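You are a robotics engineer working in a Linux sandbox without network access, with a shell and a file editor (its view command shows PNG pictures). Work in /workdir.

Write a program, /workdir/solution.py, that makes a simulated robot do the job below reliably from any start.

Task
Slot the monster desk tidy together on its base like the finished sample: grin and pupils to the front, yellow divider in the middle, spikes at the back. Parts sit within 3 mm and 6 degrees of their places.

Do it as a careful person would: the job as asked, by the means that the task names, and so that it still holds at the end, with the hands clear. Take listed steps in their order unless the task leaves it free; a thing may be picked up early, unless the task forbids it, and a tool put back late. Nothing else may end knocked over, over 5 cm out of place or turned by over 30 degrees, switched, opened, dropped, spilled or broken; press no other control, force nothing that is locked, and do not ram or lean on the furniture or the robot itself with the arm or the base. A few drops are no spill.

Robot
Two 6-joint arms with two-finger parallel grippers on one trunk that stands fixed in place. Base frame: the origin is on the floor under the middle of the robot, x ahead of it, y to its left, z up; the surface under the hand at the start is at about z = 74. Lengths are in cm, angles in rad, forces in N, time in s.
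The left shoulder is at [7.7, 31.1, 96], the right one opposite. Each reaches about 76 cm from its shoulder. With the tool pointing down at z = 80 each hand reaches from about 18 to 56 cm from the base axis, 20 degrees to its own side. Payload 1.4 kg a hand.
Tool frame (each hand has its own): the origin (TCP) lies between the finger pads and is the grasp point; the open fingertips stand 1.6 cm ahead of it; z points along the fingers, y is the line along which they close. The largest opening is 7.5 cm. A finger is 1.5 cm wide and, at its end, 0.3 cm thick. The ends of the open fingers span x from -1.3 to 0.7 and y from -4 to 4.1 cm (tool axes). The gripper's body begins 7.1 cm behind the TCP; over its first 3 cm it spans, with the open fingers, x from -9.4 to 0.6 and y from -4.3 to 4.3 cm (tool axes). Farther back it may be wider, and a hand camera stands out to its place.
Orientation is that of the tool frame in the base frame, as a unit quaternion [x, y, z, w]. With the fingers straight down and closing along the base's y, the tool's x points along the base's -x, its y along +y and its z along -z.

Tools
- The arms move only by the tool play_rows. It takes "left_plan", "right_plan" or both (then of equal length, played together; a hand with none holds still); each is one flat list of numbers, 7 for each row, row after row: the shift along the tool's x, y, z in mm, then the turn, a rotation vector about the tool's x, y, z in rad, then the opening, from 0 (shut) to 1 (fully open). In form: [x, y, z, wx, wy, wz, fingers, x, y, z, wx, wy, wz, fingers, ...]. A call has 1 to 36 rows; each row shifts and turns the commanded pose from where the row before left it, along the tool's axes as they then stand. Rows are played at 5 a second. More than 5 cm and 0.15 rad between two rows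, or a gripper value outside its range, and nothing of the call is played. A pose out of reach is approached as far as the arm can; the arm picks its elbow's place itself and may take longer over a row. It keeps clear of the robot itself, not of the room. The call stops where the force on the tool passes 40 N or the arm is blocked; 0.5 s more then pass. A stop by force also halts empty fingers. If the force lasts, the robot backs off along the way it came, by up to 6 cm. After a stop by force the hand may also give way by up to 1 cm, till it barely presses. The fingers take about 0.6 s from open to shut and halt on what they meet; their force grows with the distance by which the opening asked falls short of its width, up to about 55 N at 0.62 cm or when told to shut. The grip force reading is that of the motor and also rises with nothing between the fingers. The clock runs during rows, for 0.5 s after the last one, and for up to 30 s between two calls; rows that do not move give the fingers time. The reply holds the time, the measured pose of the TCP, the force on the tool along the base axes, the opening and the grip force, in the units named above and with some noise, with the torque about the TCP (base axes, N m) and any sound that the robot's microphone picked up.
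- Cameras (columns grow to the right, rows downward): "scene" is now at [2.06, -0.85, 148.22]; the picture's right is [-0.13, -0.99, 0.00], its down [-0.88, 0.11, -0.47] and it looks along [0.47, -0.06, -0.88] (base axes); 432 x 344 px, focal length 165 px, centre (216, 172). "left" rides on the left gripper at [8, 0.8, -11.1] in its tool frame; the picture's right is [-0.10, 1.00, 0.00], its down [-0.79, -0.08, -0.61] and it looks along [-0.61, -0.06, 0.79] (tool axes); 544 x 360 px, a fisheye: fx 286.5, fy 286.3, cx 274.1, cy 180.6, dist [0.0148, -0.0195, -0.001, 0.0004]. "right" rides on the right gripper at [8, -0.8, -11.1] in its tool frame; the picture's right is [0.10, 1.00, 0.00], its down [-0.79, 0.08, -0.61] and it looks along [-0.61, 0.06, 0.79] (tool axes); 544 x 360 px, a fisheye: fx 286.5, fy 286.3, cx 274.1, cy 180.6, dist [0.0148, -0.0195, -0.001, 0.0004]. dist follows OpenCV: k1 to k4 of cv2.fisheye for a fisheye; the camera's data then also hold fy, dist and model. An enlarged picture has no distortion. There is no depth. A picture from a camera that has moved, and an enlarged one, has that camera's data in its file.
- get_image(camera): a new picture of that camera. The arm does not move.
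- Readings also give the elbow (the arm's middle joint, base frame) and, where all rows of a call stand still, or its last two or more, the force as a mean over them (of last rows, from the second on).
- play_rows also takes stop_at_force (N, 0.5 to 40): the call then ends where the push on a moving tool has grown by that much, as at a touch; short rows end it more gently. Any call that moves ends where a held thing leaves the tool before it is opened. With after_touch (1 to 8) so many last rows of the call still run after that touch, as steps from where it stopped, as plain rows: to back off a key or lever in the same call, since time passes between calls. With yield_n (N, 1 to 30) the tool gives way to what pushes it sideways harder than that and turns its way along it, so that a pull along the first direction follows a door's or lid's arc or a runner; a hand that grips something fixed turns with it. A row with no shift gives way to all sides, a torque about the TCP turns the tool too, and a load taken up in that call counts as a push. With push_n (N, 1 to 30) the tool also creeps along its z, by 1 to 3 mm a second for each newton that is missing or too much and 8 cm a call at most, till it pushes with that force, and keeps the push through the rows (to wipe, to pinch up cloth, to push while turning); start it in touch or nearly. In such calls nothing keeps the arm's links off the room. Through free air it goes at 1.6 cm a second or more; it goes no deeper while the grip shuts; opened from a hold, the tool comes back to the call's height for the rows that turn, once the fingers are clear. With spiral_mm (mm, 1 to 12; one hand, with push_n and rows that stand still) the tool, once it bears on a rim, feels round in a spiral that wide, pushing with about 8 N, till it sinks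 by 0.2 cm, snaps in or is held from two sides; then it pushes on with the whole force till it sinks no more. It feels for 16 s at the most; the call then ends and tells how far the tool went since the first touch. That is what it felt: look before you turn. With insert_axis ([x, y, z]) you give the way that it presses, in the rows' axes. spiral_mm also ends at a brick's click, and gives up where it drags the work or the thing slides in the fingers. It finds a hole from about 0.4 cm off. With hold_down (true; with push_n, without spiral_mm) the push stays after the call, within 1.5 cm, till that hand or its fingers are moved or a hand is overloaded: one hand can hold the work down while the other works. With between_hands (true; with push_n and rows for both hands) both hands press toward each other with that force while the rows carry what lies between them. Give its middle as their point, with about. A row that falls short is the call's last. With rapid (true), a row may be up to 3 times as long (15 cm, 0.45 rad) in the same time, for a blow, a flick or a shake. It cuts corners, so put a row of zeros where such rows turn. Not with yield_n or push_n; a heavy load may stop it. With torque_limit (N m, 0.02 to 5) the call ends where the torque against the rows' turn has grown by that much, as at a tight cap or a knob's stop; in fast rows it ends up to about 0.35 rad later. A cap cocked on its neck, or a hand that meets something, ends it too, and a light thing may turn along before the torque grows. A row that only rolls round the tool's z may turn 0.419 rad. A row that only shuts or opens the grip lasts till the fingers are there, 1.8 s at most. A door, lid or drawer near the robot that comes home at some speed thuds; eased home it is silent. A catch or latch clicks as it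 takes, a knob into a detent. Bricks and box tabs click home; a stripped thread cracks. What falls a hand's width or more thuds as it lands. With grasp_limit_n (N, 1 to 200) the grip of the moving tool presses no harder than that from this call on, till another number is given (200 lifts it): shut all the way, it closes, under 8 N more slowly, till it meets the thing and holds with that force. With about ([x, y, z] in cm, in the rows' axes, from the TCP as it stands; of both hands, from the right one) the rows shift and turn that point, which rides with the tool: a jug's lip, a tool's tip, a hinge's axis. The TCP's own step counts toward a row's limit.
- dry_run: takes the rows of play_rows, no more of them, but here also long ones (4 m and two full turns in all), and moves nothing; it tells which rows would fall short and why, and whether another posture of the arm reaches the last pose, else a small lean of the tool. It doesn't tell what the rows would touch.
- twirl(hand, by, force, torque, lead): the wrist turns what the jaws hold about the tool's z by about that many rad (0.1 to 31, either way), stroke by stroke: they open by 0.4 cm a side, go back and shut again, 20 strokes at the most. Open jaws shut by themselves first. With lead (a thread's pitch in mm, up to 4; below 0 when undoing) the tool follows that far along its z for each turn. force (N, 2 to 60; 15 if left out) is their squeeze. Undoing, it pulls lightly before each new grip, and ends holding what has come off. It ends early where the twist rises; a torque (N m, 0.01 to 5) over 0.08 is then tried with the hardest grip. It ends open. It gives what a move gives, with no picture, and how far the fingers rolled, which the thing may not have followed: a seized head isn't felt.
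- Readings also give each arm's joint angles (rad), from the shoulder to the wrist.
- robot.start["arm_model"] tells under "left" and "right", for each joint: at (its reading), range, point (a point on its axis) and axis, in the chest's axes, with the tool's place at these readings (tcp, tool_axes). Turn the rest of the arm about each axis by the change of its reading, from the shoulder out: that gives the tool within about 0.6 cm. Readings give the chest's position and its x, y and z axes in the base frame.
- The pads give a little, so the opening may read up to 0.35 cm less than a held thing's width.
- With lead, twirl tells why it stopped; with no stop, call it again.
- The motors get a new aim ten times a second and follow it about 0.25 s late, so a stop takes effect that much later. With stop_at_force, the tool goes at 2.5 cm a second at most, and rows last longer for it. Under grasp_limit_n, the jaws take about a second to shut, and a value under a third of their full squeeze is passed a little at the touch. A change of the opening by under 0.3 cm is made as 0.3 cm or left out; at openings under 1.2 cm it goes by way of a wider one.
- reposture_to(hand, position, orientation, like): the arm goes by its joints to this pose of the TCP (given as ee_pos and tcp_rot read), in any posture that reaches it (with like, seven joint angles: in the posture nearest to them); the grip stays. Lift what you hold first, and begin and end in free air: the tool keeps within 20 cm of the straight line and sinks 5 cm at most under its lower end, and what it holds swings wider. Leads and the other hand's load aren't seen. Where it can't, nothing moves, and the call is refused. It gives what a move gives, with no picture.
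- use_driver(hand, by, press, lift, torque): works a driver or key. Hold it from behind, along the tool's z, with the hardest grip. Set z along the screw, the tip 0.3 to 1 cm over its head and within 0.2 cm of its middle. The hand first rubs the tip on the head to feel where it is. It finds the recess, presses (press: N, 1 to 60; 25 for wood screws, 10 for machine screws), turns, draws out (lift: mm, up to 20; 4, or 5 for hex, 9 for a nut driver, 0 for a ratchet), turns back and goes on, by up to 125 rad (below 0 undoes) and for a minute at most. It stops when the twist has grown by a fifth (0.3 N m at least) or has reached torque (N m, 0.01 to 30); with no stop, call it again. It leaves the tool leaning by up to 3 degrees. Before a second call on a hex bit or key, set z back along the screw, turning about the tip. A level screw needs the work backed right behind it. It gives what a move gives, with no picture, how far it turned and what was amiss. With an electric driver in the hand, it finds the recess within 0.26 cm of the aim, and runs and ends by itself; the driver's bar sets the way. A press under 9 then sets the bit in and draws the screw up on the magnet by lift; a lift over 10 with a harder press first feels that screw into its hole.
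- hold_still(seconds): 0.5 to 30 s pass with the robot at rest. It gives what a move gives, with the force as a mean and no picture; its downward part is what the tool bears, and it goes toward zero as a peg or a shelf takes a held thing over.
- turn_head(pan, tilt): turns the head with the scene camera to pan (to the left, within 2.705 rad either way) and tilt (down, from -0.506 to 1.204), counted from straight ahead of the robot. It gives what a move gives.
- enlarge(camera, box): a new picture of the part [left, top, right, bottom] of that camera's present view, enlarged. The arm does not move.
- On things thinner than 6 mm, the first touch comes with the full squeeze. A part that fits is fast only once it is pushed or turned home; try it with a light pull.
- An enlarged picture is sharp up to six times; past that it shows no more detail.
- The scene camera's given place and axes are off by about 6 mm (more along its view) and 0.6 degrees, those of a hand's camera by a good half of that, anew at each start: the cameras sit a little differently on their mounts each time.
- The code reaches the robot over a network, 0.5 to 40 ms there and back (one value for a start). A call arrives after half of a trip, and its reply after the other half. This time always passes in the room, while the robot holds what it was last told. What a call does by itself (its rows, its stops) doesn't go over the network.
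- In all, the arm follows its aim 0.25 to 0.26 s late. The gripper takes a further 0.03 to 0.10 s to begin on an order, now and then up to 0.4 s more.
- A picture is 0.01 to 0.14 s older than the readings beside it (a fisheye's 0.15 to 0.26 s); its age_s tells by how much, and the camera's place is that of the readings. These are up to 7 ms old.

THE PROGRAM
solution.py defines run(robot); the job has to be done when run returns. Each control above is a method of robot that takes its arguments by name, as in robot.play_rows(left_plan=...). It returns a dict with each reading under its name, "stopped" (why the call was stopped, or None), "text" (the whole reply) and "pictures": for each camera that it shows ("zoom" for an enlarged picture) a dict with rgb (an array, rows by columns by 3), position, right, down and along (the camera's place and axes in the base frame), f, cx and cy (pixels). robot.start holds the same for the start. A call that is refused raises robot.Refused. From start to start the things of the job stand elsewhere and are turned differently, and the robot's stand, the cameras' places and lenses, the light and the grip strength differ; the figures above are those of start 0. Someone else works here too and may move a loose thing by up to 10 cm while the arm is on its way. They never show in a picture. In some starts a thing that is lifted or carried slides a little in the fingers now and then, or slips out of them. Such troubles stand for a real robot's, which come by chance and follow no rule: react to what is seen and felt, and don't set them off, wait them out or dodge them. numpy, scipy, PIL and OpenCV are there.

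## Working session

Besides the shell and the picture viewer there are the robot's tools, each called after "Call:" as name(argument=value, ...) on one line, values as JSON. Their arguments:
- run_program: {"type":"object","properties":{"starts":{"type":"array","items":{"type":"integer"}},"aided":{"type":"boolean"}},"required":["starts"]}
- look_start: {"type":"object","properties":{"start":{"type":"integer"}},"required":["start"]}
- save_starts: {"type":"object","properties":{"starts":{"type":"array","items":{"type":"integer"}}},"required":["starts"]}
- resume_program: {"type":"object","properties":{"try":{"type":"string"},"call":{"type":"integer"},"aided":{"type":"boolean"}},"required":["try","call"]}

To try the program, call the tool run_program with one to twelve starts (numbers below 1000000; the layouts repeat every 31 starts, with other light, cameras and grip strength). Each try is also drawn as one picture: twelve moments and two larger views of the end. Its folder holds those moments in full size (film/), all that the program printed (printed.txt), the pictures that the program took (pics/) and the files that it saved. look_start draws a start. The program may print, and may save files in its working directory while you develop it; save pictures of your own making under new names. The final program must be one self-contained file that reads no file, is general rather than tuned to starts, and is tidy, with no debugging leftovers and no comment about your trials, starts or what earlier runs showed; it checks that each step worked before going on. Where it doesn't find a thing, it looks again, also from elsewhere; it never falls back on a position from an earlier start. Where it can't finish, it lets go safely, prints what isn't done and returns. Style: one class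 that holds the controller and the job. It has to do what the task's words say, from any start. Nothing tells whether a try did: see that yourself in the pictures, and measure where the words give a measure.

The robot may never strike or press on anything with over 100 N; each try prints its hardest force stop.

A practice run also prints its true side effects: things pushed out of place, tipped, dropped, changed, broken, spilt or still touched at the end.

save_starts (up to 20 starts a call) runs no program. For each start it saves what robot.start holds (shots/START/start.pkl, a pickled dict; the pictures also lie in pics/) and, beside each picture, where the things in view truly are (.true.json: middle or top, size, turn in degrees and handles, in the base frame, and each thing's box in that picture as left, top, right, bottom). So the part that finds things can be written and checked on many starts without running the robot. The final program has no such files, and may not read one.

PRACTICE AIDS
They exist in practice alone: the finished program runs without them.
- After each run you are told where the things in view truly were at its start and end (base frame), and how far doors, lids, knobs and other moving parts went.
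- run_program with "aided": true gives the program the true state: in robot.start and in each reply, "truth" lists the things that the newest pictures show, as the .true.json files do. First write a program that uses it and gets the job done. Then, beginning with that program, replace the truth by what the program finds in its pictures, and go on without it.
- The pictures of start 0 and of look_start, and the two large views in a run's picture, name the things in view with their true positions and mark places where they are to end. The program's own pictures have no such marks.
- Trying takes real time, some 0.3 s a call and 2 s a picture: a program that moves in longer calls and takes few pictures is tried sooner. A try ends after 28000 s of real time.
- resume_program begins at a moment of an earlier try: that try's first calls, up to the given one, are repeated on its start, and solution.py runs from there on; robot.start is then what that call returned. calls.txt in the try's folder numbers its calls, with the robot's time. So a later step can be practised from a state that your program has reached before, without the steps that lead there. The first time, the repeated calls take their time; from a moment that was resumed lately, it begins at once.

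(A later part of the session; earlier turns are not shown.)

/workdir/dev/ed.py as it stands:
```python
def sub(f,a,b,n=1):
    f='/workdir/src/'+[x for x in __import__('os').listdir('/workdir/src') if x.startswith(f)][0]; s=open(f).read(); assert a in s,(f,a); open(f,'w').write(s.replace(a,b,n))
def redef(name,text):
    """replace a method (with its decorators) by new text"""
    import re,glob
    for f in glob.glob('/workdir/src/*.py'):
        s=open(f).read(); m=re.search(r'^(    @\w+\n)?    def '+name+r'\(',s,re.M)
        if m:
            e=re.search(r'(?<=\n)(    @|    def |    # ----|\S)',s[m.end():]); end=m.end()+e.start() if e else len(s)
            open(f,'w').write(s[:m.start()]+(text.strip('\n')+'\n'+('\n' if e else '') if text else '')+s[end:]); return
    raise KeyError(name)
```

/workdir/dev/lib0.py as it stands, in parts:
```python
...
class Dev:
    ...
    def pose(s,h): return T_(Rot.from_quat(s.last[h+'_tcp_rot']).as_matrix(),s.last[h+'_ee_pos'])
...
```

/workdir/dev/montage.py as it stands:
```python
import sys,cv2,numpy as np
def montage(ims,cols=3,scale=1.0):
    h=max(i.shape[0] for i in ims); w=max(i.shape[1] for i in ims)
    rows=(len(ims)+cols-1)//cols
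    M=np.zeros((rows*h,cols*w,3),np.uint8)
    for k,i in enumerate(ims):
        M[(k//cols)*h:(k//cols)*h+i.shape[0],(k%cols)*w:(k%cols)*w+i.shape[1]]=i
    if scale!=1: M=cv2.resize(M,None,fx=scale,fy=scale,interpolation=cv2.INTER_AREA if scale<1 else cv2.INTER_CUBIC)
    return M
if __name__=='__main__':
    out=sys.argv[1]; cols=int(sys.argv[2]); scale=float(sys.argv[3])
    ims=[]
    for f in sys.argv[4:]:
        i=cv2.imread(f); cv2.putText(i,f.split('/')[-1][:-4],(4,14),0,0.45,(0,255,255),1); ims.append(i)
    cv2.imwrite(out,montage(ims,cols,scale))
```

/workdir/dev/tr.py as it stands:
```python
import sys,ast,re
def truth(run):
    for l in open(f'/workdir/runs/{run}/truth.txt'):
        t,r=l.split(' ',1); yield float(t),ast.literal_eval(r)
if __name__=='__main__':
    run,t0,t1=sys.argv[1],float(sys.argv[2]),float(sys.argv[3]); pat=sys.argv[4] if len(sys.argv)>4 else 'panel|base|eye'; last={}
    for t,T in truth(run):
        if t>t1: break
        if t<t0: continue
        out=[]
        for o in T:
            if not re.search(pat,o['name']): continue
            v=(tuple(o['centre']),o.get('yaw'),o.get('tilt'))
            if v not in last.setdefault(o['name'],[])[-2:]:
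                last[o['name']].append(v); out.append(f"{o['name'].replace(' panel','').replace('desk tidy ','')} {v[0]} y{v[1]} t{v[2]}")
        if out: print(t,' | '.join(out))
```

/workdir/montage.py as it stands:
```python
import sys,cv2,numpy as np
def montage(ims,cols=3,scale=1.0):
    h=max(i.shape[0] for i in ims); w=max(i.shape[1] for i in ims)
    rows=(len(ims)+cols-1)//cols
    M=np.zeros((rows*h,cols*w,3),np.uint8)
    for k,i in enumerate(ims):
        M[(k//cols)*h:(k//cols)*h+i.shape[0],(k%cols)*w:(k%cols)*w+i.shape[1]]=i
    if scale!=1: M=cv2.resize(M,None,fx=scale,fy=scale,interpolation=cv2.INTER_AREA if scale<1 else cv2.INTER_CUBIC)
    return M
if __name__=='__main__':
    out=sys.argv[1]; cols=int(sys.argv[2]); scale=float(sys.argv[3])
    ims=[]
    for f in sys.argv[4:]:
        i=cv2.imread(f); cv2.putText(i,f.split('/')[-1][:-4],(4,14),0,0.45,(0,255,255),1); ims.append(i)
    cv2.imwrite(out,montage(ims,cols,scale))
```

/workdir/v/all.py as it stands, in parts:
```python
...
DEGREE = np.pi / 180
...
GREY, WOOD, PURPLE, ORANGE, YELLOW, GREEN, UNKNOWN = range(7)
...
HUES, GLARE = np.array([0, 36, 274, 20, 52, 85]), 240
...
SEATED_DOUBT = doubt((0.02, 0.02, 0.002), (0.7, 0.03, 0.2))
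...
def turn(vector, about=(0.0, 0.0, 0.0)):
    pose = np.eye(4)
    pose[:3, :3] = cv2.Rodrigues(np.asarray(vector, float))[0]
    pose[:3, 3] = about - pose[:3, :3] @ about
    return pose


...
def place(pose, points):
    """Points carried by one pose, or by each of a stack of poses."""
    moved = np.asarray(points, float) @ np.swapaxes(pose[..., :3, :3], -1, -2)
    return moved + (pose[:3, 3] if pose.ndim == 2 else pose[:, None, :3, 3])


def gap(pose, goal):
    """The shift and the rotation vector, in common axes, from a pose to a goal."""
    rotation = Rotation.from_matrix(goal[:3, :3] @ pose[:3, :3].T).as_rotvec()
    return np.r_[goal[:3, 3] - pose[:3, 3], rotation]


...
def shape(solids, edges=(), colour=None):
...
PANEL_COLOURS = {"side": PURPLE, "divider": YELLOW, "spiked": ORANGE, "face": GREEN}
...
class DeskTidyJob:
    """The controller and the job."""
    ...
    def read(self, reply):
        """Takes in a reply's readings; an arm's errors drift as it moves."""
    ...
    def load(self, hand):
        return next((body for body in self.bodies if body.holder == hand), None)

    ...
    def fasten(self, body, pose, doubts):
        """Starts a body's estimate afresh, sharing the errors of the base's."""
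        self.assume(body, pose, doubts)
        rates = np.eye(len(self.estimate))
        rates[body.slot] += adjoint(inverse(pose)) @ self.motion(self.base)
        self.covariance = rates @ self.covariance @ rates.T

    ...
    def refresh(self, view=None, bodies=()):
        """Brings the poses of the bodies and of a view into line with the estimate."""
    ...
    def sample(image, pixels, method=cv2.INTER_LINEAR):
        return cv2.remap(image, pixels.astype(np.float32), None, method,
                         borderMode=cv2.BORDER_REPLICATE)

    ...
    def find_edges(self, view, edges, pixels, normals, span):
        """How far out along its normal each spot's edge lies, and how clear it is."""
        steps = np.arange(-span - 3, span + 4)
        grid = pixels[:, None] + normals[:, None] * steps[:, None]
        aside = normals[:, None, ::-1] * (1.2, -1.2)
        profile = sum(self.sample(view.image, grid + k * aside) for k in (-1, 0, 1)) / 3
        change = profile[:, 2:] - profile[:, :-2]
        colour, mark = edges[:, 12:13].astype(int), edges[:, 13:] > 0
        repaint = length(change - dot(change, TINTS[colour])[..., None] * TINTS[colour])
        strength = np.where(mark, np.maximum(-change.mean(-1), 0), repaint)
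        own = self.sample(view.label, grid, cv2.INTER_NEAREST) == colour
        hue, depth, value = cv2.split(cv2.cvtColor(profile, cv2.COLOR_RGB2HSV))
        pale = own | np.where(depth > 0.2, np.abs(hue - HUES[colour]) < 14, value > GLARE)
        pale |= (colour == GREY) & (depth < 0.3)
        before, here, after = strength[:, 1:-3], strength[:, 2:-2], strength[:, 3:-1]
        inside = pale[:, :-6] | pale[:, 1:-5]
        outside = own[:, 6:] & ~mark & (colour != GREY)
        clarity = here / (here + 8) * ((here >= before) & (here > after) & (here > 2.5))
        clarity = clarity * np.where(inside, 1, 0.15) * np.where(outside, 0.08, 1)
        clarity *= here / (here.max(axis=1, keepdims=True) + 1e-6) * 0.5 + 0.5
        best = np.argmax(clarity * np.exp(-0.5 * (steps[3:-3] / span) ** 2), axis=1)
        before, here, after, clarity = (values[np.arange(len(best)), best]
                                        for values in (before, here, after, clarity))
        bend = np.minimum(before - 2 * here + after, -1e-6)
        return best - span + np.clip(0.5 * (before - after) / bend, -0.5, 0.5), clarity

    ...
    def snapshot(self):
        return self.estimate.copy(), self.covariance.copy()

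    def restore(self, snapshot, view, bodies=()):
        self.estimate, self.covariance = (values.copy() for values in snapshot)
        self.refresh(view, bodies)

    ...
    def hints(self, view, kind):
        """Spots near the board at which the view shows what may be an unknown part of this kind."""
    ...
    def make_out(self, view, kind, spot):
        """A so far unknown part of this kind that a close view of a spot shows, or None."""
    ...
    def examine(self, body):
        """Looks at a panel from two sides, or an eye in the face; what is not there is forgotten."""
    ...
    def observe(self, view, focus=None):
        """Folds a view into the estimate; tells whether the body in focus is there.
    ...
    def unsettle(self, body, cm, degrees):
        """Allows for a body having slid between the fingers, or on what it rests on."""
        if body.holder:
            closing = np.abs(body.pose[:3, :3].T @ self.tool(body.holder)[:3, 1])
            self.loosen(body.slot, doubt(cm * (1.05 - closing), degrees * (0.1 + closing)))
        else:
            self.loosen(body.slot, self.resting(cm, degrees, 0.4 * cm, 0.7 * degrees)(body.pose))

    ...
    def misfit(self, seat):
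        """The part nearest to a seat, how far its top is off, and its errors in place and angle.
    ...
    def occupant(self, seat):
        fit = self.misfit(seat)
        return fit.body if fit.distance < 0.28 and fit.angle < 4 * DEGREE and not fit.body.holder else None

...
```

```bash
cd /workdir; cat dev/brief.sh dev/draw.py; grep -n "ADVANCE divider\|FASTEN divider\|EXAMINED divider\|TROUBLE" runs/040_start134/log.txt | cut -c1-150; echo; grep -n "ADVANCE divider\|FASTEN divider\|EXAMINED divider\|TROUBLE" runs/040_start141/log.txt | cut -c1-150; ls runs/040_start134/*.pkl | xargs -n1 basename | tr '\n' ' '
```

```text
#!/bin/bash
# brief.sh run [pattern]: the main events of a run
grep -E "${2:-plan|FASTEN|LOWERED|TROUBLE|Trouble:|Error|STOPPED|SOUND|LOST|real|EXAMINED|made out}" runs/$1/log.txt | cut -c1-${3:-170}
def overlay(self,view,bodies=None,scale=2):
    im=cv2.resize(np.clip(view.image[...,::-1],0,255).astype(np.uint8),None,fx=scale,fy=scale,interpolation=cv2.INTER_CUBIC)
    for b in (self.bodies if bodies is None else bodies):
        if not len(b.shape.edges): continue
        e=self.outline(view,b)
        if not len(e): continue
        px,n,_=self.trace(view,b.pose,e); off,cl=self.find_edges(view,e,px,n,3)
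        for q,o,c in zip(px,off,cl):
            cv2.circle(im,tuple(np.round(((q+.5)*scale-.5)*16).astype(int)),14,(255,0,0) if c<.12 else (0,255,0) if abs(o)<.7 else (0,255,255) if abs(o)<1.6 else (0,0,255),-1,shift=4)
    return im
def montage(ims,cols=3,scale=1.0):
    h=max(i.shape[0] for i in ims); w=max(i.shape[1] for i in ims)
    rows=(len(ims)+cols-1)//cols
    M=np.zeros((rows*h,cols*w,3),np.uint8)
    for k,i in enumerate(ims):
        M[(k//cols)*h:(k//cols)*h+i.shape[0],(k%cols)*w:(k%cols)*w+i.shape[1]]=i
    if scale!=1: M=cv2.resize(M,None,fx=scale,fy=scale,interpolation=cv2.INTER_AREA if scale<1 else cv2.INTER_CUBIC)
    return M
26: 100.3 #42 TROUBLE the eye slipped out of the right hand
170: 335.2 #207 ADVANCE divider
181: 374.8 #229 TROUBLE the divider slipped out of the left hand
183: 382.2 #238 ADVANCE divider
189: 407.5 #252 EXAMINED divider [61.1 15.4 79. ] z [ 0.08 -0.    1.  ] y [-1.   -0.01  0.08] 
212: 461.9 #286 ADVANCE divider
225: 497.0 #302 ADVANCE divider
270: 549.8 #350 FASTEN divider [ 0.9  0.6  0.1  0.3 -0.3 -0.1]
285: 596.4 #375 TROUBLE the spiked slipped out of the left hand
287: 601.8 #384 ADVANCE divider
290: 614.6 #388 EXAMINED divider [52.1 -1.6 80.5] z [-0.    0.06  1.  ] y [1. 0. 0.] 
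293: 631.5 #392 EXAMINED divider [52.1 -2.5 80.4] z [-0.01  0.01  1.  ] y [1.   0.   0.01] 
294: 631.5 #392 FASTEN divider [ 0.4  1.1  1.2  0.6 -0.4 -0.1]
326: 798.1 #435 TROUBLE no spiked can be brought to its place
328: 805.7 #444 ADVANCE divider
331: 819.1 #448 EXAMINED divider [52.1 -2.6 80.3] z [-0.01 -0.01  1.  ] y [1.   0.   0.01] 
332: 819.1 #448 FASTEN divider [0.7 1.1 0.3 0.6 0.6 0. ]
373: 957.0 #503 ADVANCE divider
376: 972.6 #508 EXAMINED divider [52.1 -1.5 80.5] z [-0.01  0.09  1.  ] y [1.   0.   0.01] 
379: 989.3 #512 EXAMINED divider [52.1 -1.3 80.4] z [-0.01  0.04  1.  ] y [1.   0.01 0.  ] 
405:1035.6 #545 FASTEN divider [ 0.5  0.8 -0.1  0.2 -0.2 -0. ]
457:1092.6 #596 ADVANCE divider
460:1112.2 #602 EXAMINED divider [52.3 -1.5 80.3] z [-0.    0.04  1.  ] y [1.   0.01 0.  ] 
463:1130.0 #606 EXAMINED divider [52.2 -2.7 79.8] z [0.01 0.   1.  ] y [ 1.    0.   -0.01] 
464:1130.0 #606 FASTEN divider [ 0.3 -0.5 -4.6 -0.6  0.  -0.1]
478:1158.5 #623 TROUBLE the face slipped out of the right hand
572:1359.9 #740 TROUBLE the eye slipped out of the right hand
624:1452.6 #803 TROUBLE no eye can be brought to its place
628:1471.7 #813 TROUBLE no eye can be brought to its place
632:1478.5 #821 TROUBLE no eye can be brought to its place
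636:1485.0 #829 TROUBLE no eye can be brought to its place
640:1491.4 #837 TROUBLE no eye can be brought to its place
644:1497.6 #845 TROUBLE no eye can be brought to its place

98: 186.0 #116 ADVANCE divider
108: 223.1 #138 TROUBLE the divider slipped out of the left hand
111: 230.1 #147 ADVANCE divider
117: 266.6 #161 EXAMINED divider [67.4 25.4 75.1] z [ 0.99  0.04 -0.16] y [-0.16  0.   -0.99] 
140: 311.1 #192 ADVANCE divider
188: 367.1 #244 FASTEN divider [-0.4  0.3  0.5  0.3  0.3  0.2]
200: 399.2 #260 TROUBLE the left hand was stopped on its way
202: 406.5 #269 ADVANCE divider
205: 420.7 #273 EXAMINED divider [50.9  7.3 80.3] z [0.01 0.01 1.  ] y [ 1.   -0.01 -0.01] 
208: 434.7 #277 EXAMINED divider [50.9  7.  79.9] z [ 0. -0.  1.] y [ 1.   -0.01 -0.  ] 
209: 434.7 #277 FASTEN divider [-0.5 -0.1 -4.4 -0.1  0.2  0. ]
274: 509.7 #340 ADVANCE divider
277: 534.6 #345 EXAMINED divider [50.9  6.9 80.1] z [-0.01  0.04  1.  ] y [ 1.   -0.    0.01] 
278: 534.6 #345 FASTEN divider [ 1.8  1.1 -1.5  0.7 -2.1  0.3]
293: 571.1 #364 TROUBLE the face slipped out of the right hand
402: 751.0 #501 TROUBLE the eye slipped out of the left hand
ck159.pkl ck207.pkl ck229.pkl ck238.pkl ck286.pkl ck302.pkl ck350.pkl ck375.pkl ck384.pkl ck392.pkl ck42.pkl ck435.pkl ck444.pkl ck448.pkl ck503.pkl ck545.pkl ck596.pkl ck606.pkl ck623.pkl ck632.pkl ck681.pkl ck726.pkl ck740.pkl ck753.pkl ck803.pkl ck813.pkl ck821.pkl ck829.pkl ck837.pkl ck845.pkl ck88.pkl ff20.pkl ff25.pkl ff55.pkl ff753.pkl ff88.pkl mo18.pkl mo23.pkl mo248.pkl mo403.pkl mo406.pkl mo408.pkl mo410.pkl mo412.pkl mo415.pkl mo417.pkl mo424.pkl mo426.pkl mo429.pkl mo431.pkl mo459.pkl mo462.pkl mo464.pkl mo466.pkl mo468.pkl mo471.pkl mo53.pkl mo642.pkl mo648.pkl mo751.pkl ob134.pkl ob135.pkl ob152.pkl ob153.pkl ob162.pkl ob163.pkl ob190.pkl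 ob191.pkl ob192.pkl ob195.pkl ob233.pkl ob234.pkl ob243.pkl ob244.pkl ob29.pkl ob64.pkl raw.pkl 
```

```bash
cd /workdir; sed -n '284,382p' runs/040_start134/log.txt | grep -v steer | cut -c1-190; python3 dev/tr.py 040_start134 560 1040 'divider|spik|base' | cut -c1-170 | tail -20
```

```text
 593.4 #373 DROPPED spiked 12
 596.4 #375 TROUBLE the spiked slipped out of the left hand
 601.8 #384     look 132 None cam 0.1mm 0.00d sam:1087/0.83 sid:159/0.79 sid:177/0.86 fac:297/0.95 bas:354/0.78 eye:75/1.00 eye:75/0.87 div:245/0.87  
 601.8 #384 ADVANCE divider
 608.6 #386     look 133 left cam 1.4mm 0.54d sid:119/0.95 sid:96/0.89 fac:70/0.96 bas:250/0.91 div*:110/0.84 d[ 0.6 -0.  -0.1 -0.1  0.3  0.2] 
 614.6 #388     look 134 left cam 1.9mm 0.44d sam:437/0.78 sid:201/0.89 sid:201/0.93 fac:29/0.62 bas:180/0.90 eye:75/0.89 div*:196/0.99 d[-6.9  0.3  2.5 -4.1 -3.5 -0.1] 
 614.6 #388 EXAMINED divider [52.1 -1.6 80.5] z [-0.    0.06  1.  ] y [1. 0. 0.] 
 623.8 #390     look 135 left cam 3.0mm 0.29d sid:205/0.96 sid:114/0.95 fac:96/0.97 bas:252/0.76 div*:205/0.88 d[ 6.4 -0.1 -2.   4.6  3.3 -0.3] 
 631.5 #392     look 136 left cam 1.5mm 0.09d sam:209/0.76 sid:143/0.90 sid:216/0.93 fac:69/0.94 bas:196/0.70 eye:45/0.96 div*:218/0.88 d[-0.1  0.8  0.3 -4.1 -0.4  0.1] 
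 631.5 #392 EXAMINED divider [52.1 -2.5 80.4] z [-0.01  0.01  1.  ] y [1.   0.   0.01] 
 631.5 #392 FASTEN divider [ 0.4  1.1  1.2  0.6 -0.4 -0.1]
 631.5 #392 SEATS right side:0.6mm/0.5d left side:0.4mm/0.2d divider:0.0mm/0.0d
 631.5 #392 ADVANCE spikes
 641.5 #401     look 137 None cam 0.1mm 0.00d sam:1087/0.83 sid:159/0.79 sid:177/0.86 fac:297/0.97 bas:353/0.78 eye:75/1.00 eye:75/0.87 div:244/0.87  
 650.7 #403     look 138 left cam 0.0mm 0.00d   
 650.7 #403 made out spiked 139 None cpu 10.8
 675.7 #406     look 140 right cam 2.4mm 0.44d sid:131/0.92 sid:56/0.82 fac:9/0.56 bas:250/0.76 div:144/0.46  
 675.7 #406 made out spiked 141 None cpu 0.1
 679.8 #408     look 142 right cam 2.0mm 0.19d sid:37/1.00 sid:38/1.00 fac:32/0.91 bas:219/0.86 div:91/0.99  
 679.8 #408 made out spiked 143 None cpu 0.1
 686.3 #410     look 144 right cam 1.2mm 0.37d sam:253/0.72 sid:69/1.00 fac:108/0.75 bas:96/0.89  
 686.3 #410 made out spiked 145 None cpu 0.1
 693.5 #412     look 146 right cam 0.9mm 0.20d sam:169/0.69 fac:255/0.99 bas:31/0.97  
 693.5 #412 made out spiked 147 None cpu 0.1
 707.7 #415     look 148 left cam 3.0mm 0.42d bas:39/0.90  
 707.7 #415 made out spiked 149 None cpu 11.5
 724.3 #417     look 150 left cam 1.1mm 0.37d bas:133/0.81 eye:43/1.00 div:46/0.85  
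 724.3 #417 made out spiked 151 (array([64.3, 17.5, 81.1]), np.float64(0.83)) cpu 7.4
 739.7 #419     look 152 left cam 1.0mm 0.28d sid:9/1.00 bas:80/0.97 div:33/0.55 spi*:274/0.16 d[ 0.  -0.1 -0.  -0.1  0.   0. ] LOST
 745.0 #421     look 153 left cam 1.6mm 0.30d spi*:139/0.39 d[-2.3  2.1  0.1 -3.9  0.1  1.1] 
 745.0 #421 EXAMINED spiked [58.6 19.2 81.7] z [-0.96  0.24  0.13] y [0.27 0.91 0.31] FORGOTTEN
 758.7 #424     look 154 right cam 3.6mm 0.48d sam:678/0.78 eye:75/0.83  
 758.7 #424 made out spiked 155 None cpu 0.2
 765.9 #426     look 156 right cam 1.1mm 0.28d sam:315/0.94 eye:75/1.00  
 765.9 #426 made out spiked 157 None cpu 0.1
 776.7 #429     look 158 left cam 0.0mm 0.00d   
 776.7 #429 made out spiked 159 None cpu 0.0
 782.0 #431     look 160 left cam 0.0mm 0.00d   
 782.0 #431 made out spiked 161 (array([57.7, 21.4, 77.2]), np.float64(1.0)) cpu 5.5
 793.4 #433     look 162 left cam 2.5mm 0.35d sid:20/1.00 bas:72/1.00 spi*:251/0.05 d[ 0.1  0.5 -1.4  0.1 -0.2  0.4] LOST
 798.1 #435     look 163 left cam 5.1mm 0.27d sid:17/0.71 bas:116/0.94 div:49/0.33 spi*:295/0.27 d[-0.2 -0.4 -0.6 -0.1 -0.  -0.2] LOST
 798.1 #435 EXAMINED spiked [55.5 16.1 77.5] z [-0.38 -0.92  0.05] y [-0.28  0.06 -0.96] FORGOTTEN
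 798.1 #435 TROUBLE no spiked can be brought to its place
 805.7 #444     look 164 None cam 0.0mm 0.00d sam:1087/0.83 sid:159/0.79 sid:177/0.86 fac:297/0.96 bas:352/0.78 eye:75/1.00 eye:75/0.87 div:244/0.87  
 805.7 #444 ADVANCE divider
 812.5 #446     look 165 left cam 6.5mm 0.41d sid:117/0.95 sid:85/0.92 fac:90/0.99 bas:256/0.59 div*:197/0.90 d[ 0.1  0.9 -0.4  0.   0.2  0. ] 
 819.1 #448     look 166 left cam 2.6mm 0.28d sam:487/0.76 sid:195/0.89 sid:202/0.94 fac:25/0.68 bas:177/0.76 eye:57/0.91 div*:218/0.86 d[ 0.3 -0.2  0.6 -3.8  0.4 -0.1] 
 819.1 #448 EXAMINED divider [52.1 -2.6 80.3] z [-0.01 -0.01  1.  ] y [1.   0.   0.01] 
 819.1 #448 FASTEN divider [0.7 1.1 0.3 0.6 0.6 0. ]
 819.1 #448 SEATS right side:0.6mm/0.4d left side:0.4mm/0.2d divider:0.0mm/0.0d
 819.1 #448 ADVANCE spikes
 826.9 #457     look 167 None cam 0.1mm 0.00d sam:1087/0.83 sid:159/0.79 sid:177/0.86 fac:297/0.95 bas:352/0.78 eye:75/1.00 eye:75/0.88 div:244/0.87  
 833.8 #459     look 168 left cam 0.0mm 0.00d   
 833.8 #459 made out spiked 169 None cpu 9.7
 858.2 #462     look 170 right cam 1.0mm 0.23d sid:131/0.92 sid:59/0.83 fac:13/0.54 bas:247/0.75 div:140/0.49  
 858.2 #462 made out spiked 171 None cpu 0.1
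 862.0 #464     look 172 right cam 1.3mm 0.22d sid:38/1.00 sid:39/0.95 fac:34/0.85 bas:221/0.86 div:92/0.98  
 862.0 #464 made out spiked 173 None cpu 0.0
 869.3 #466     look 174 right cam 1.4mm 0.20d sam:287/0.71 sid:67/1.00 fac:107/0.83 bas:93/0.80  
 869.3 #466 made out spiked 175 None cpu 0.1
 875.2 #468     look 176 right cam 0.9mm 0.19d sam:166/0.78 fac:252/0.99 bas:30/1.00  
 875.2 #468 made out spiked 177 None cpu 0.1
 889.1 #471     look 178 left cam 2.2mm 0.31d bas:37/1.00  
 889.1 #471 made out spiked 179 (array([52.8, 16.2, 75.8]), np.float64(0.89)) cpu 8.6
 900.5 #473     look 180 left cam 0.4mm 0.09d spi*:316/0.98 d[-0.6  0.2 -1.4  0.4 -0.4  1.4] 
 904.0 #475     look 181 left cam 0.7mm 0.14d spi*:292/0.96 d[ 0.  -0.1 -0.1 -0.1 -0.   0.1] 
 904.0 #475 EXAMINED spiked [58.2 14.3 77. ] z [ 0.92 -0.33  0.21] y [ 0.22  0.01 -0.98] 
 904.0 #475 plan spiked None [52.7 16.3 75.8] 7.49 left [-0.    0.94  0.34 -5.97 -1.51  1.35] w 1.3 lean 0 hand_over cpu 1.7
 911.7 #479     look 182 left cam 1.1mm 0.53d sid:77/1.00 bas:96/0.96 div:51/0.41 spi*:286/0.77 d[-0.1 -0.3 -1.3  0.   0.1 -0.2] 
 914.8 #482     look 183 left cam 0.8mm 0.07d sid:101/1.00 bas:85/0.95 div:41/0.54 spi*:243/0.89 d[ 0.6  0.9  0.2  0.2 -0.   0. ] 
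 916.3 #484     look 184 left cam 0.4mm 0.06d sid:104/0.99 bas:85/0.94 div:44/0.50 spi*:237/0.88 d[ 0.3  0.4  0.1  0.1 -0.  -0. ] 
 922.8 #488 TAKEN left 1.18 35.7 rise 3.70
 922.8 #489     look 185 left cam 0.3mm 0.13d sam:27/0.89 sid:14/1.00 sid:94/1.00 bas:45/0.93 div:57/0.47 spi*:189/0.93 d[-0.2 -0.1  0.1 -0.2 -0.5 -0.1] 
 929.8 #491     look 186 left cam 0.9mm 0.27d sam:239/0.77 fac:125/0.92 eye:68/0.82 spi*:187/0.75 d[-0.8 -0.2  1.9  0.3  0.1  0.3] 
 946.1 #496     look 187 right cam 1.1mm 0.42d sid:17/0.94 sid:115/0.93 bas:38/0.82 eye:75/1.00 div:88/0.75 spi*:210/0.94 d[ 0.6 -0.7  0.2 -0.1 -0.   0.1] 
 949.2 #499     look 188 right cam 0.8mm 0.07d sid:41/0.90 sid:123/0.93 bas:60/0.87 eye:75/0.99 div:101/0.78 spi*:211/0.95 d[ 0.3 -0.2 -0.  -0.   0.   0. ] 
 954.9 #502 SPRING [ 0.4  0.5 -0.2  0.2 -0.2 -0. ]
 957.0 #503 TAKEN right 0.55 33.4 rise -0.16
 957.0 #503 SEATS right side:0.6mm/0.4d left side:0.4mm/0.2d divider:2.6mm/4.4d
 957.0 #503 ADVANCE divider
 966.9 #506     look 189 left cam 1.5mm 0.26d sid:75/0.91 sid:135/0.91 fac:41/1.00 bas:251/0.80 div*:121/0.83 d[ 0.4  1.3 -0.8  0.4  0.3  0.3] 
 972.6 #508     look 190 left cam 1.3mm 0.10d sam:475/0.74 sid:209/0.90 sid:205/1.00 fac:60/0.88 bas:189/0.83 div*:213/0.90 d[-6.5 -0.8  2.8 -4.5 -5.3  0.1] 
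 972.6 #508 EXAMINED divider [52.1 -1.5 80.5] z [-0.01  0.09  1.  ] y [1.   0.   0.01] 
 981.8 #510     look 191 left cam 2.2mm 0.31d sid:187/0.95 sid:115/0.97 fac:95/0.98 bas:248/0.79 div*:198/0.89 d[ 6.2 -0.2 -2.1  4.5  4.9 -0.5] 
 989.3 #512     look 192 left cam 2.0mm 0.17d sam:215/0.87 sid:164/0.91 sid:194/0.92 bas:234/0.73 eye:48/0.94 div*:218/0.72 d[-11.    0.4   1.   -4.6  -2.2   1. ] 
 989.3 #512 EXAMINED divider [52.1 -1.3 80.4] z [-0.01  0.04  1.  ] y [1.   0.01 0.  ] 
 989.3 #512 plan divider None [52.1 -1.4 76.4] 1.11 left [ 0.87  0.   -0.5   1.83  0.    6.8 ] w 0.6 lean 0 insert cpu 0.2
 998.3 #516     look 193 left cam 0.8mm 0.22d sam:232/0.86 sid:41/0.95 sid:90/0.96 div*:29/0.83 spi:54/1.00 d[ 0.2  0.8 -0.  -0.2  0.  -1. ] 
921.7 spiked (57.4, 13.9, 79.4) y-109.0 t79
922.8 spiked (57.9, 13.9, 80.5) y-109.0 t79
929.8 spiked (32.1, 1.0, 104.6) y-139.0 t77
941.9 spiked (32.0, 1.0, 104.6) y-139.0 t77
953.6 spiked (32.0, 0.9, 104.5) y-139.0 t78
954.9 spiked (32.0, 0.9, 104.5) y-138.0 t78
962.9 spiked (16.2, -46.0, 98.6) y-180.0 t60
966.9 spiked (16.2, -46.0, 98.6) y180.0 t60
997.4 spiked (16.2, -46.0, 98.7) y180.0 t60
1009.3 spiked (16.1, -46.0, 98.7) y180.0 t60 | divider (51.7, -2.8, 80.3) y90.0 t1
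1011.2 divider (51.5, -2.7, 83.2) y90.0 t1
1012.4 divider (51.6, -2.8, 83.8) y90.0 t1
1020.9 spiked (32.1, -2.3, 96.1) y177.0 t21 | divider (51.6, -2.8, 83.9) y90.0 t1
1023.5 divider (51.6, -2.9, 82.8) y90.0 t0
1025.0 spiked (32.1, -2.2, 96.1) y177.0 t21 | divider (51.7, -2.9, 80.8) y90.0 t0 | base (51.6, -2.8, 75.6) y-90.0 t0
1026.2 divider (51.7, -2.9, 80.3) y90.0 t0
1027.4 divider (51.8, -3.0, 80.3) y90.0 t0 | base (51.7, -3.0, 75.6) y-90.0 t0
1028.9 divider (51.9, -3.1, 80.3) y90.0 t0 | base (51.8, -3.0, 75.6) y-90.0 t0
1031.1 divider (51.9, -3.0, 80.4) y90.0 t0
1032.4 divider (51.9, -3.0, 80.3) y90.0 t0
```

```bash
cd /workdir; python3 montage.py v/m.png 2 1.0 runs/040_start134/o133.jpg runs/040_start134/o134.jpg runs/040_start134/o135.jpg runs/040_start134/o136.jpg; python3 -c "
import cv2;print(cv2.imread('/workdir/v/m.png').shape)"
```

```text
(1088, 1088, 3)
```

View /workdir/v/m.png

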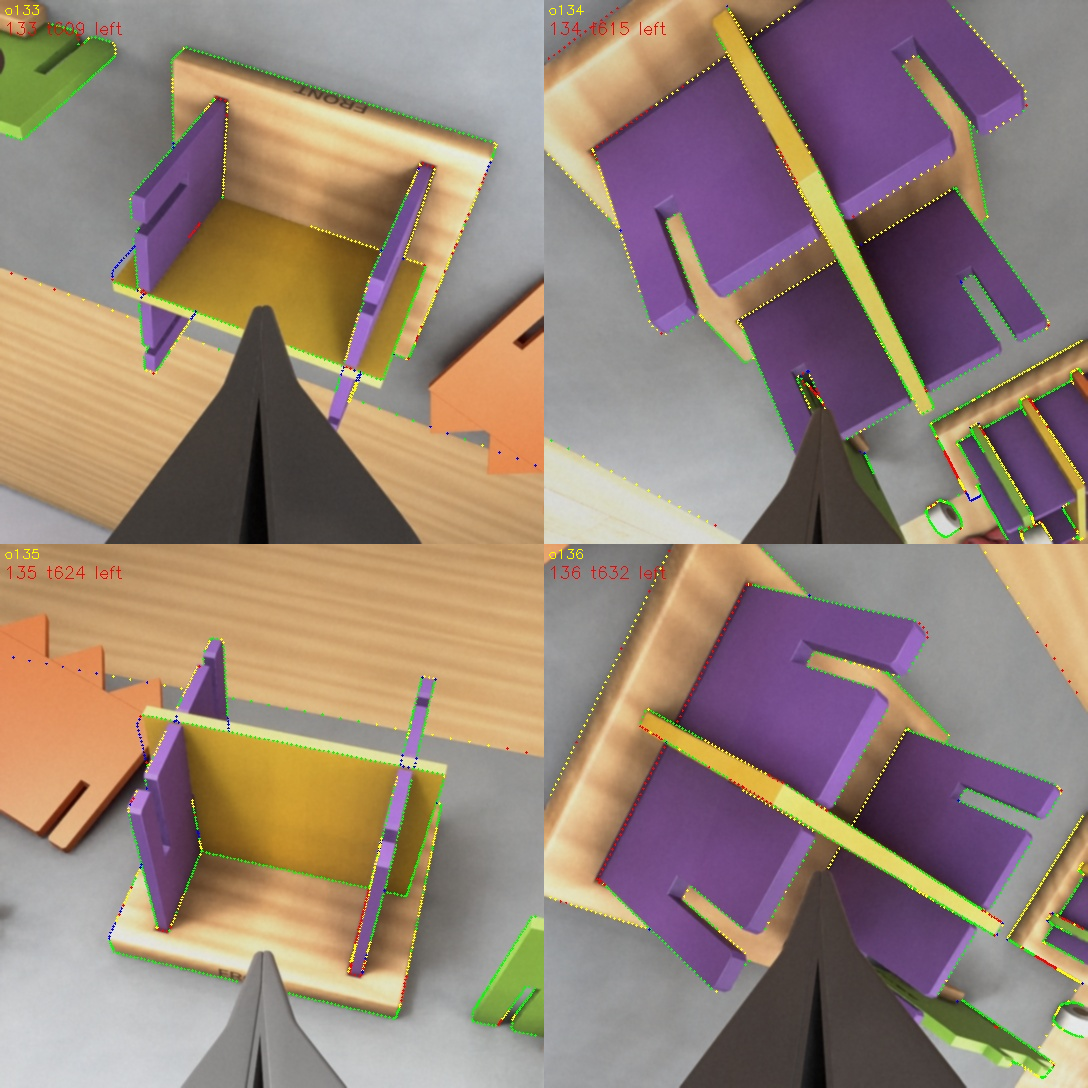

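```bash
cd /workdir; cat > dev/t48.py <<'E'
# seated divider: refit from its home pose in dumped views
exec(open('/workdir/dev/load.py').read())
for f in sorted(glob.glob(f'/workdir/runs/0[34]*/ob*.pkl')):
    d,view,b=pickle.load(open(f,'rb'))
    if b.kind not in sys.argv[1:] or b.holder: continue
    j=DeskTidyJob.__new__(DeskTidyJob); j.__dict__=d; view.distances={}
    seat={'divider':'divider','spiked':'spikes','face':'face'}[b.kind]
    m=j.misfit(seat)
    if m.distance>1.5: continue
    out=[]
    for start in (0,4.4,-4.4):
        snap=j.snapshot()
        j.fasten(b,m.home@turn(X*start*DEGREE),SEATED_DOUBT); j.unsettle(b,0.15,2.0); j.refresh(view); j.observe(view,b)
        g=gap(np.eye(4),inverse(j.misfit(seat).home)@b.pose); out.append(f"{b.support:.2f} {np.r_[g[:3]*10,g[3:]/DEGREE].round(0)}")
        j.restore(snap,view)
    print(f[14:],*out)
E
python3 dev/t48.py divider 2>&1 | cut -c1-200
```

```text
040_start131/ob89.pkl 0.76 [ 1. -3.  0. -2. -1.  0.] 0.72 [ 1. -3.  0. -2. -1.  0.] 0.76 [ 1. -3.  0. -2. -1.  0.]
040_start134/ob134.pkl 0.95 [ 1.  0.  0. -0.  1.  0.] 0.68 [1. 3. 0. 3. 1. 1.] 0.98 [ 1.  0. -0. -0. -0. -0.]
040_start134/ob135.pkl 0.98 [0. 0. 0. 0. 1. 1.] 0.90 [0. 1. 0. 5. 0. 0.] 0.98 [0. 0. 0. 0. 0. 0.]
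040_start134/ob190.pkl 0.93 [-1. -0.  0. -0. -3. -0.] 0.90 [-6.  1.  2.  0. -5.  0.] 0.88 [ 1. -0.  0. -1.  0. -0.]
040_start134/ob191.pkl 0.87 [ 0. -1. -1.  3.  0. -0.] 0.83 [ 0.  0. -0.  4.  0.  0.] 0.94 [ 1.  0.  0.  0.  0. -0.]
040_start134/ob192.pkl 0.93 [ 0.  1.  0.  1. -2.  0.] 0.85 [-13.   0.   3.   0.  -0.   0.] 0.88 [-2.  1.  1.  0. -3.  0.]
040_start134/ob233.pkl 0.95 [-1.  0.  0. -0. -1.  0.] 0.81 [ 1.  2. -0.  2.  0.  1.] 0.83 [ 0. -0.  0. -1.  1. -0.]
040_start134/ob234.pkl 0.99 [ 0. -0.  0.  0.  0. -0.] 0.86 [ 0.  1. -0.  5.  1.  2.] 0.98 [ 0. -0.  0. -0.  0. -0.]
```

```bash
cd /workdir; cat > v/e.py <<'E'
exec(open('dev/ed.py').read())
sub('30',"""        best = np.argmax(clarity * np.exp(-0.5 * (steps[3:-3] / span) ** 2), axis=1)
""","""        crease = np.where(depth > 0.2, np.abs(hue - HUES[colour]) < 9, value > GLARE)[:, 6:]
        liking = np.where(crease & ~mark & (colour != GREY), 0.25, 1)
        best = np.argmax(clarity * liking * np.exp(-0.5 * (steps[3:-3] / span) ** 2), axis=1)
""")
E
python3 v/e.py; python3 dev/t48.py divider 2>&1 | cut -c1-200
cat > v/p.py <<'E'
exec(open('/workdir/dev/load.py').read())
d,view,b=pickle.load(open('runs/040_start134/ob135.pkl','rb'))
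pts=np.array([[300,y] for y in range(178,212,2)],float)[None]
pr=DeskTidyJob.sample(view.image,pts); print(np.c_[pts[0,:,1],pr[0],cv2.cvtColor(pr,cv2.COLOR_RGB2HSV)[0]].round(2))
E
python3 v/p.py
```

```text
040_start131/ob89.pkl 0.76 [ 1. -3.  0. -2. -1.  0.] 0.72 [ 1. -3.  0. -2. -1.  0.] 0.76 [ 1. -3.  0. -2. -1.  0.]
040_start134/ob134.pkl 0.95 [ 1.  0.  0. -0.  1.  0.] 0.68 [1. 3. 0. 3. 1. 1.] 0.94 [ 1.  0. -0. -0. -0. -0.]
040_start134/ob135.pkl 0.98 [-0.  0.  0.  0.  1.  1.] 0.90 [0. 1. 0. 5. 0. 0.] 0.98 [0. 0. 0. 0. 0. 0.]
040_start134/ob190.pkl 0.93 [-1. -0.  0. -0. -3. -0.] 0.88 [-6.  1.  2.  0. -5.  0.] 0.89 [ 1. -0.  0. -1.  0. -0.]
040_start134/ob191.pkl 0.94 [1. 0. 0. 0. 0. 0.] 0.82 [ 0.  0. -0.  4.  0.  0.] 0.94 [ 1.  0.  0.  0.  0. -0.]
040_start134/ob192.pkl 0.93 [ 0.  1.  0.  1. -2.  0.] 0.85 [-12.   0.   4.   0.  -1.   0.] 0.87 [-2.  1.  1.  0. -3.  0.]
040_start134/ob233.pkl 0.96 [-1.  0.  0. -0. -1.  0.] 0.82 [ 1.  2. -0.  2.  0.  1.] 0.83 [ 0. -0.  0. -1.  1. -0.]
040_start134/ob234.pkl 0.99 [ 0. -0.  0.  0.  0. -0.] 0.85 [ 0.  1. -0.  5.  1.  2.] 0.99 [ 0. -0.  0. -0.  0. -0.]
[[178.   147.01 145.15 142.37  35.91   0.03 147.01]
 [180.   147.63 145.42 142.84  32.28   0.03 147.63]
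 [182.   148.78 146.41 143.6   32.52   0.03 148.78]
 [184.   148.22 147.33 142.91  49.95   0.04 148.22]
 [186.   149.41 147.48 144.24  37.52   0.03 149.41]
 [188.   148.88 144.85 140.67  30.56   0.06 148.88]
 [190.   154.2  148.51 131.73  44.81   0.15 154.2 ]
 [192.   211.14 207.35 157.15  55.79   0.26 211.14]
 [194.   228.23 227.02 161.1   58.92   0.29 228.23]
 [196.   226.64 226.5  159.57  59.87   0.3  226.64]
 [198.   226.31 225.09 160.59  58.89   0.29 226.31]
 [200.   231.39 226.53 159.97  55.92   0.31 231.39]
 [202.   220.34 196.39 106.59  47.37   0.52 220.34]
 [204.   210.94 169.97  56.96  44.03   0.73 210.94]
 [206.   211.56 167.88  51.88  43.59   0.75 211.56]
 [208.   212.2  168.94  53.5   43.64   0.75 212.2 ]
 [210.   212.71 168.11  53.56  43.18   0.75 212.71]]
```

```bash
cd /workdir; cat > v/e.py <<'E'
exec(open('dev/ed.py').read())
redef('check','''
    def check(self, seat):
        """Whether a seat is filled; a part that seems a little off gets two more looks.

        The second look starts from the seat itself, in case a wrong edge misled the first.
        """
        for afresh in (False, True):
            fit = self.misfit(seat)
            if fit.distance < 1.5 and not fit.body.holder and not self.occupant(seat):
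                if afresh:
                    self.fasten(fit.body, fit.home, SEATED_DOUBT)
                self.examine(fit.body)
        if self.occupant(seat):
            self.fasten(self.occupant(seat), self.misfit(seat).home, SEATED_DOUBT)
        return bool(self.occupant(seat))
''')
E
python3 v/e.py; R=runs/040_start134; python3 montage.py v/m.png 3 0.7 $R/o137.jpg $R/o139.jpg $R/o149.jpg $R/o151.jpg $R/o161.jpg $R/o179.jpg
```

```text
(no output)
```

View /workdir/v/m.png

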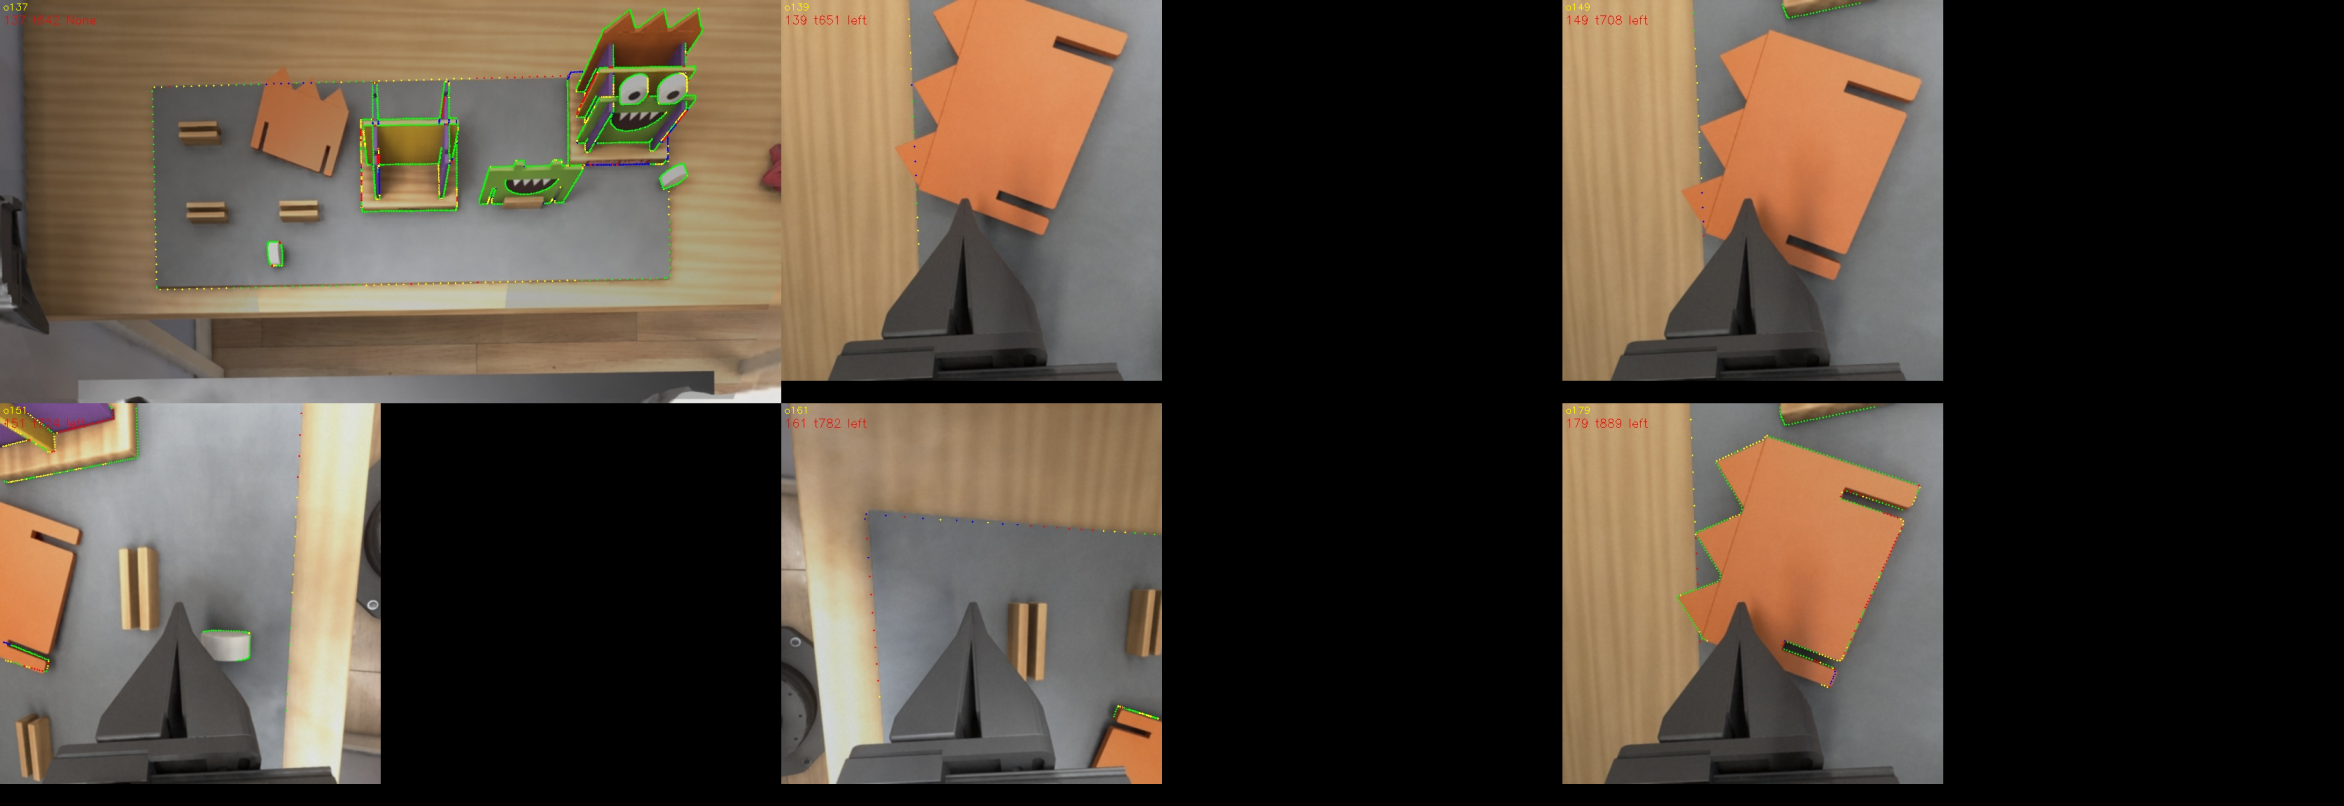

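```bash
cd /workdir; cat > dev/t49.py <<'E'
# make_out on dumped views of panels; compares with the truth
exec(open('/workdir/dev/load.py').read())
pat=sys.argv[1:] or ['0[34]*']
for f in sorted(sum((glob.glob(f'/workdir/runs/{p}/mo*.pkl') for p in pat),[])):
    d,view,kind,*spot=pickle.load(open(f,'rb'))
    if kind=='eye': continue
    j=DeskTidyJob.__new__(DeskTidyJob); j.__dict__=d; view.distances={}
    if not j.hints(view,kind): continue
    t=time.process_time(); b=j.make_out(view,kind,spot[0] if spot else j.hints(view,kind)[0])
    tr=[(t['centre'],t['tilt']) for t in d.get('truth') or [] if kind in t['name']]
    area=(view.label==PANEL_COLOURS[kind]).mean()
    print(f[14:],kind,f"area {area:.2f}",b and f"{b.support:.2f}/{len(b.spots)} at {place(b.pose,b.shape.middle).round(1)} tilt {np.degrees(np.arccos(b.pose[2,2])):.0f}",tr[:2],f"cpu {time.process_time()-t:.0f}",flush=True)
E
python3 dev/t49.py '040*' | cut -c1-200
```

```text
040_start124/mo159.pkl divider area 0.13 0.98/238 at [56.1 15.  79. ] tilt 0 [([55.5, 14.7, 78.9], 0)] cpu 6
040_start124/mo264.pkl spiked area 0.17 0.93/322 at [51.8 29.7 77.1] tilt 90 [([51.1, 29.7, 77.2], 90)] cpu 7
040_start127/mo289.pkl divider area 0.01 0.87/180 at [58.8 12.8 76.3] tilt 78 [([57.7, 12.1, 76.0], 78)] cpu 6
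040_start127/mo464.pkl spiked area 0.04 0.89/269 at [58.9 33.9 81. ] tilt 11 [([57.9, 33.4, 81.2], 11)] cpu 7
040_start128/mo172.pkl divider area 0.12 0.96/196 at [60.6 29.3 78.9] tilt 0 [([60.4, 29.0, 78.9], 0)] cpu 7
040_start128/mo298.pkl spiked area 0.16 0.90/251 at [58.5 43.  77.4] tilt 87 [([58.1, 42.6, 77.2], 90)] cpu 7
040_start128/mo445.pkl face area 0.06 0.73/80 at [39.2 -2.  75.4] tilt 90 [([39.2, -2.3, 75.2], 90)] cpu 7
040_start129/mo166.pkl divider area 0.06 0.87/292 at [59.6  9.3 76.2] tilt 114 [([59.7, 9.4, 75.9], 114)] cpu 6
040_start129/mo300.pkl spiked area 0.15 0.85/142 at [51.2 30.9 76.4] tilt 90 [([51.0, 31.0, 76.3], 90)] cpu 7
040_start129/mo421.pkl face area 0.12 0.89/244 at [ 41.3 -23.5  79.5] tilt 6 [([41.3, -23.3, 79.5], 5)] cpu 7
040_start131/mo153.pkl divider area 0.10 0.97/122 at [52.  27.7 78.9] tilt 2 [([50.6, 28.2, 78.9], 2)] cpu 6
040_start131/mo266.pkl spiked area 0.13 0.88/173 at [58.3 36.7 75.7] tilt 100 [([56.8, 37.2, 75.8], 100)] cpu 12
040_start131/mo433.pkl face area 0.21 0.89/100 at [ 27.5 -15.6  75.5] tilt 90 [([27.0, -15.4, 75.2], 90)] cpu 6
040_start134/mo248.pkl divider area 0.07 0.98/261 at [61.1 15.3 79.1] tilt 4 [([60.7, 15.0, 78.9], 5)] cpu 6
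040_start134/mo403.pkl spiked area 0.15 None [([57.9, 13.8, 76.9], 78)] cpu 7
040_start134/mo415.pkl spiked area 0.16 None [([57.9, 13.8, 76.9], 78)] cpu 7
040_start134/mo417.pkl spiked area 0.01 0.83/71 at [58.5 18.5 81.7] tilt 84 [([57.9, 13.8, 76.9], 78)] cpu 5
040_start134/mo431.pkl spiked area 0.02 1.00/30 at [55.4 15.9 77.5] tilt 87 [([57.9, 13.8, 76.9], 78)] cpu 4
040_start134/mo459.pkl spiked area 0.15 None [([57.9, 13.8, 76.9], 78)] cpu 7
040_start134/mo471.pkl spiked area 0.16 0.88/174 at [58.4 14.2 77. ] tilt 78 [([57.9, 13.8, 76.9], 78)] cpu 8
040_start134/mo642.pkl face area 0.13 0.94/295 at [ 45.3 -17.2  79.5] tilt 7 [([44.9, -17.3, 79.5], 7)] cpu 8
040_start134/mo648.pkl face area 0.04 0.89/123 at [ 46.5 -15.9  77.4] tilt 87 [([46.0, -16.2, 77.1], 90)] cpu 7
040_start141/mo157.pkl divider area 0.11 0.87/129 at [67.3 25.4 75.2] tilt 99 [([66.7, 25.5, 75.0], 99)] cpu 12
040_start141/mo383.pkl face area 0.11 0.92/139 at [46.2 -7.1 79.5] tilt 0 [([46.0, -7.0, 79.5], 0)] cpu 8
040_start148/mo199.pkl divider area 0.10 0.93/239 at [55.3 25.  79. ] tilt 0 [([55.4, 24.9, 78.9], 0)] cpu 7
040_start148/mo312.pkl spiked area 0.04 None [([49.8, 41.5, 76.9], 106)] cpu 7
040_start148/mo324.pkl spiked area 0.03 0.81/57 at [50.1 37.9 83.1] tilt 86 [([49.8, 41.5, 76.9], 106)] cpu 6
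040_start148/mo330.pkl spiked area 0.02 0.95/43 at [52.4 41.4 77.6] tilt 80 [([49.8, 41.5, 76.9], 106)] cpu 4
040_start148/mo368.pkl spiked area 0.07 None [([49.8, 41.5, 76.9], 106)] cpu 8
040_start148/mo380.pkl spiked area 0.02 0.86/26 at [49.4 39.3 80.1] tilt 122 [([49.8, 41.5, 76.9], 106)] cpu 6
040_start148/mo387.pkl spiked area 0.03 0.78/82 at [49.5 41.9 75.6] tilt 88 [([49.8, 41.5, 76.9], 106)] cpu 7
040_start148/mo62.pkl side area 0.13 0.99/261 at [39.5 25.3 79.4] tilt 1 [([39.7, 25.1, 79.3], 2), ([39.5, 39.0, 79.2], 0)] cpu 7
```

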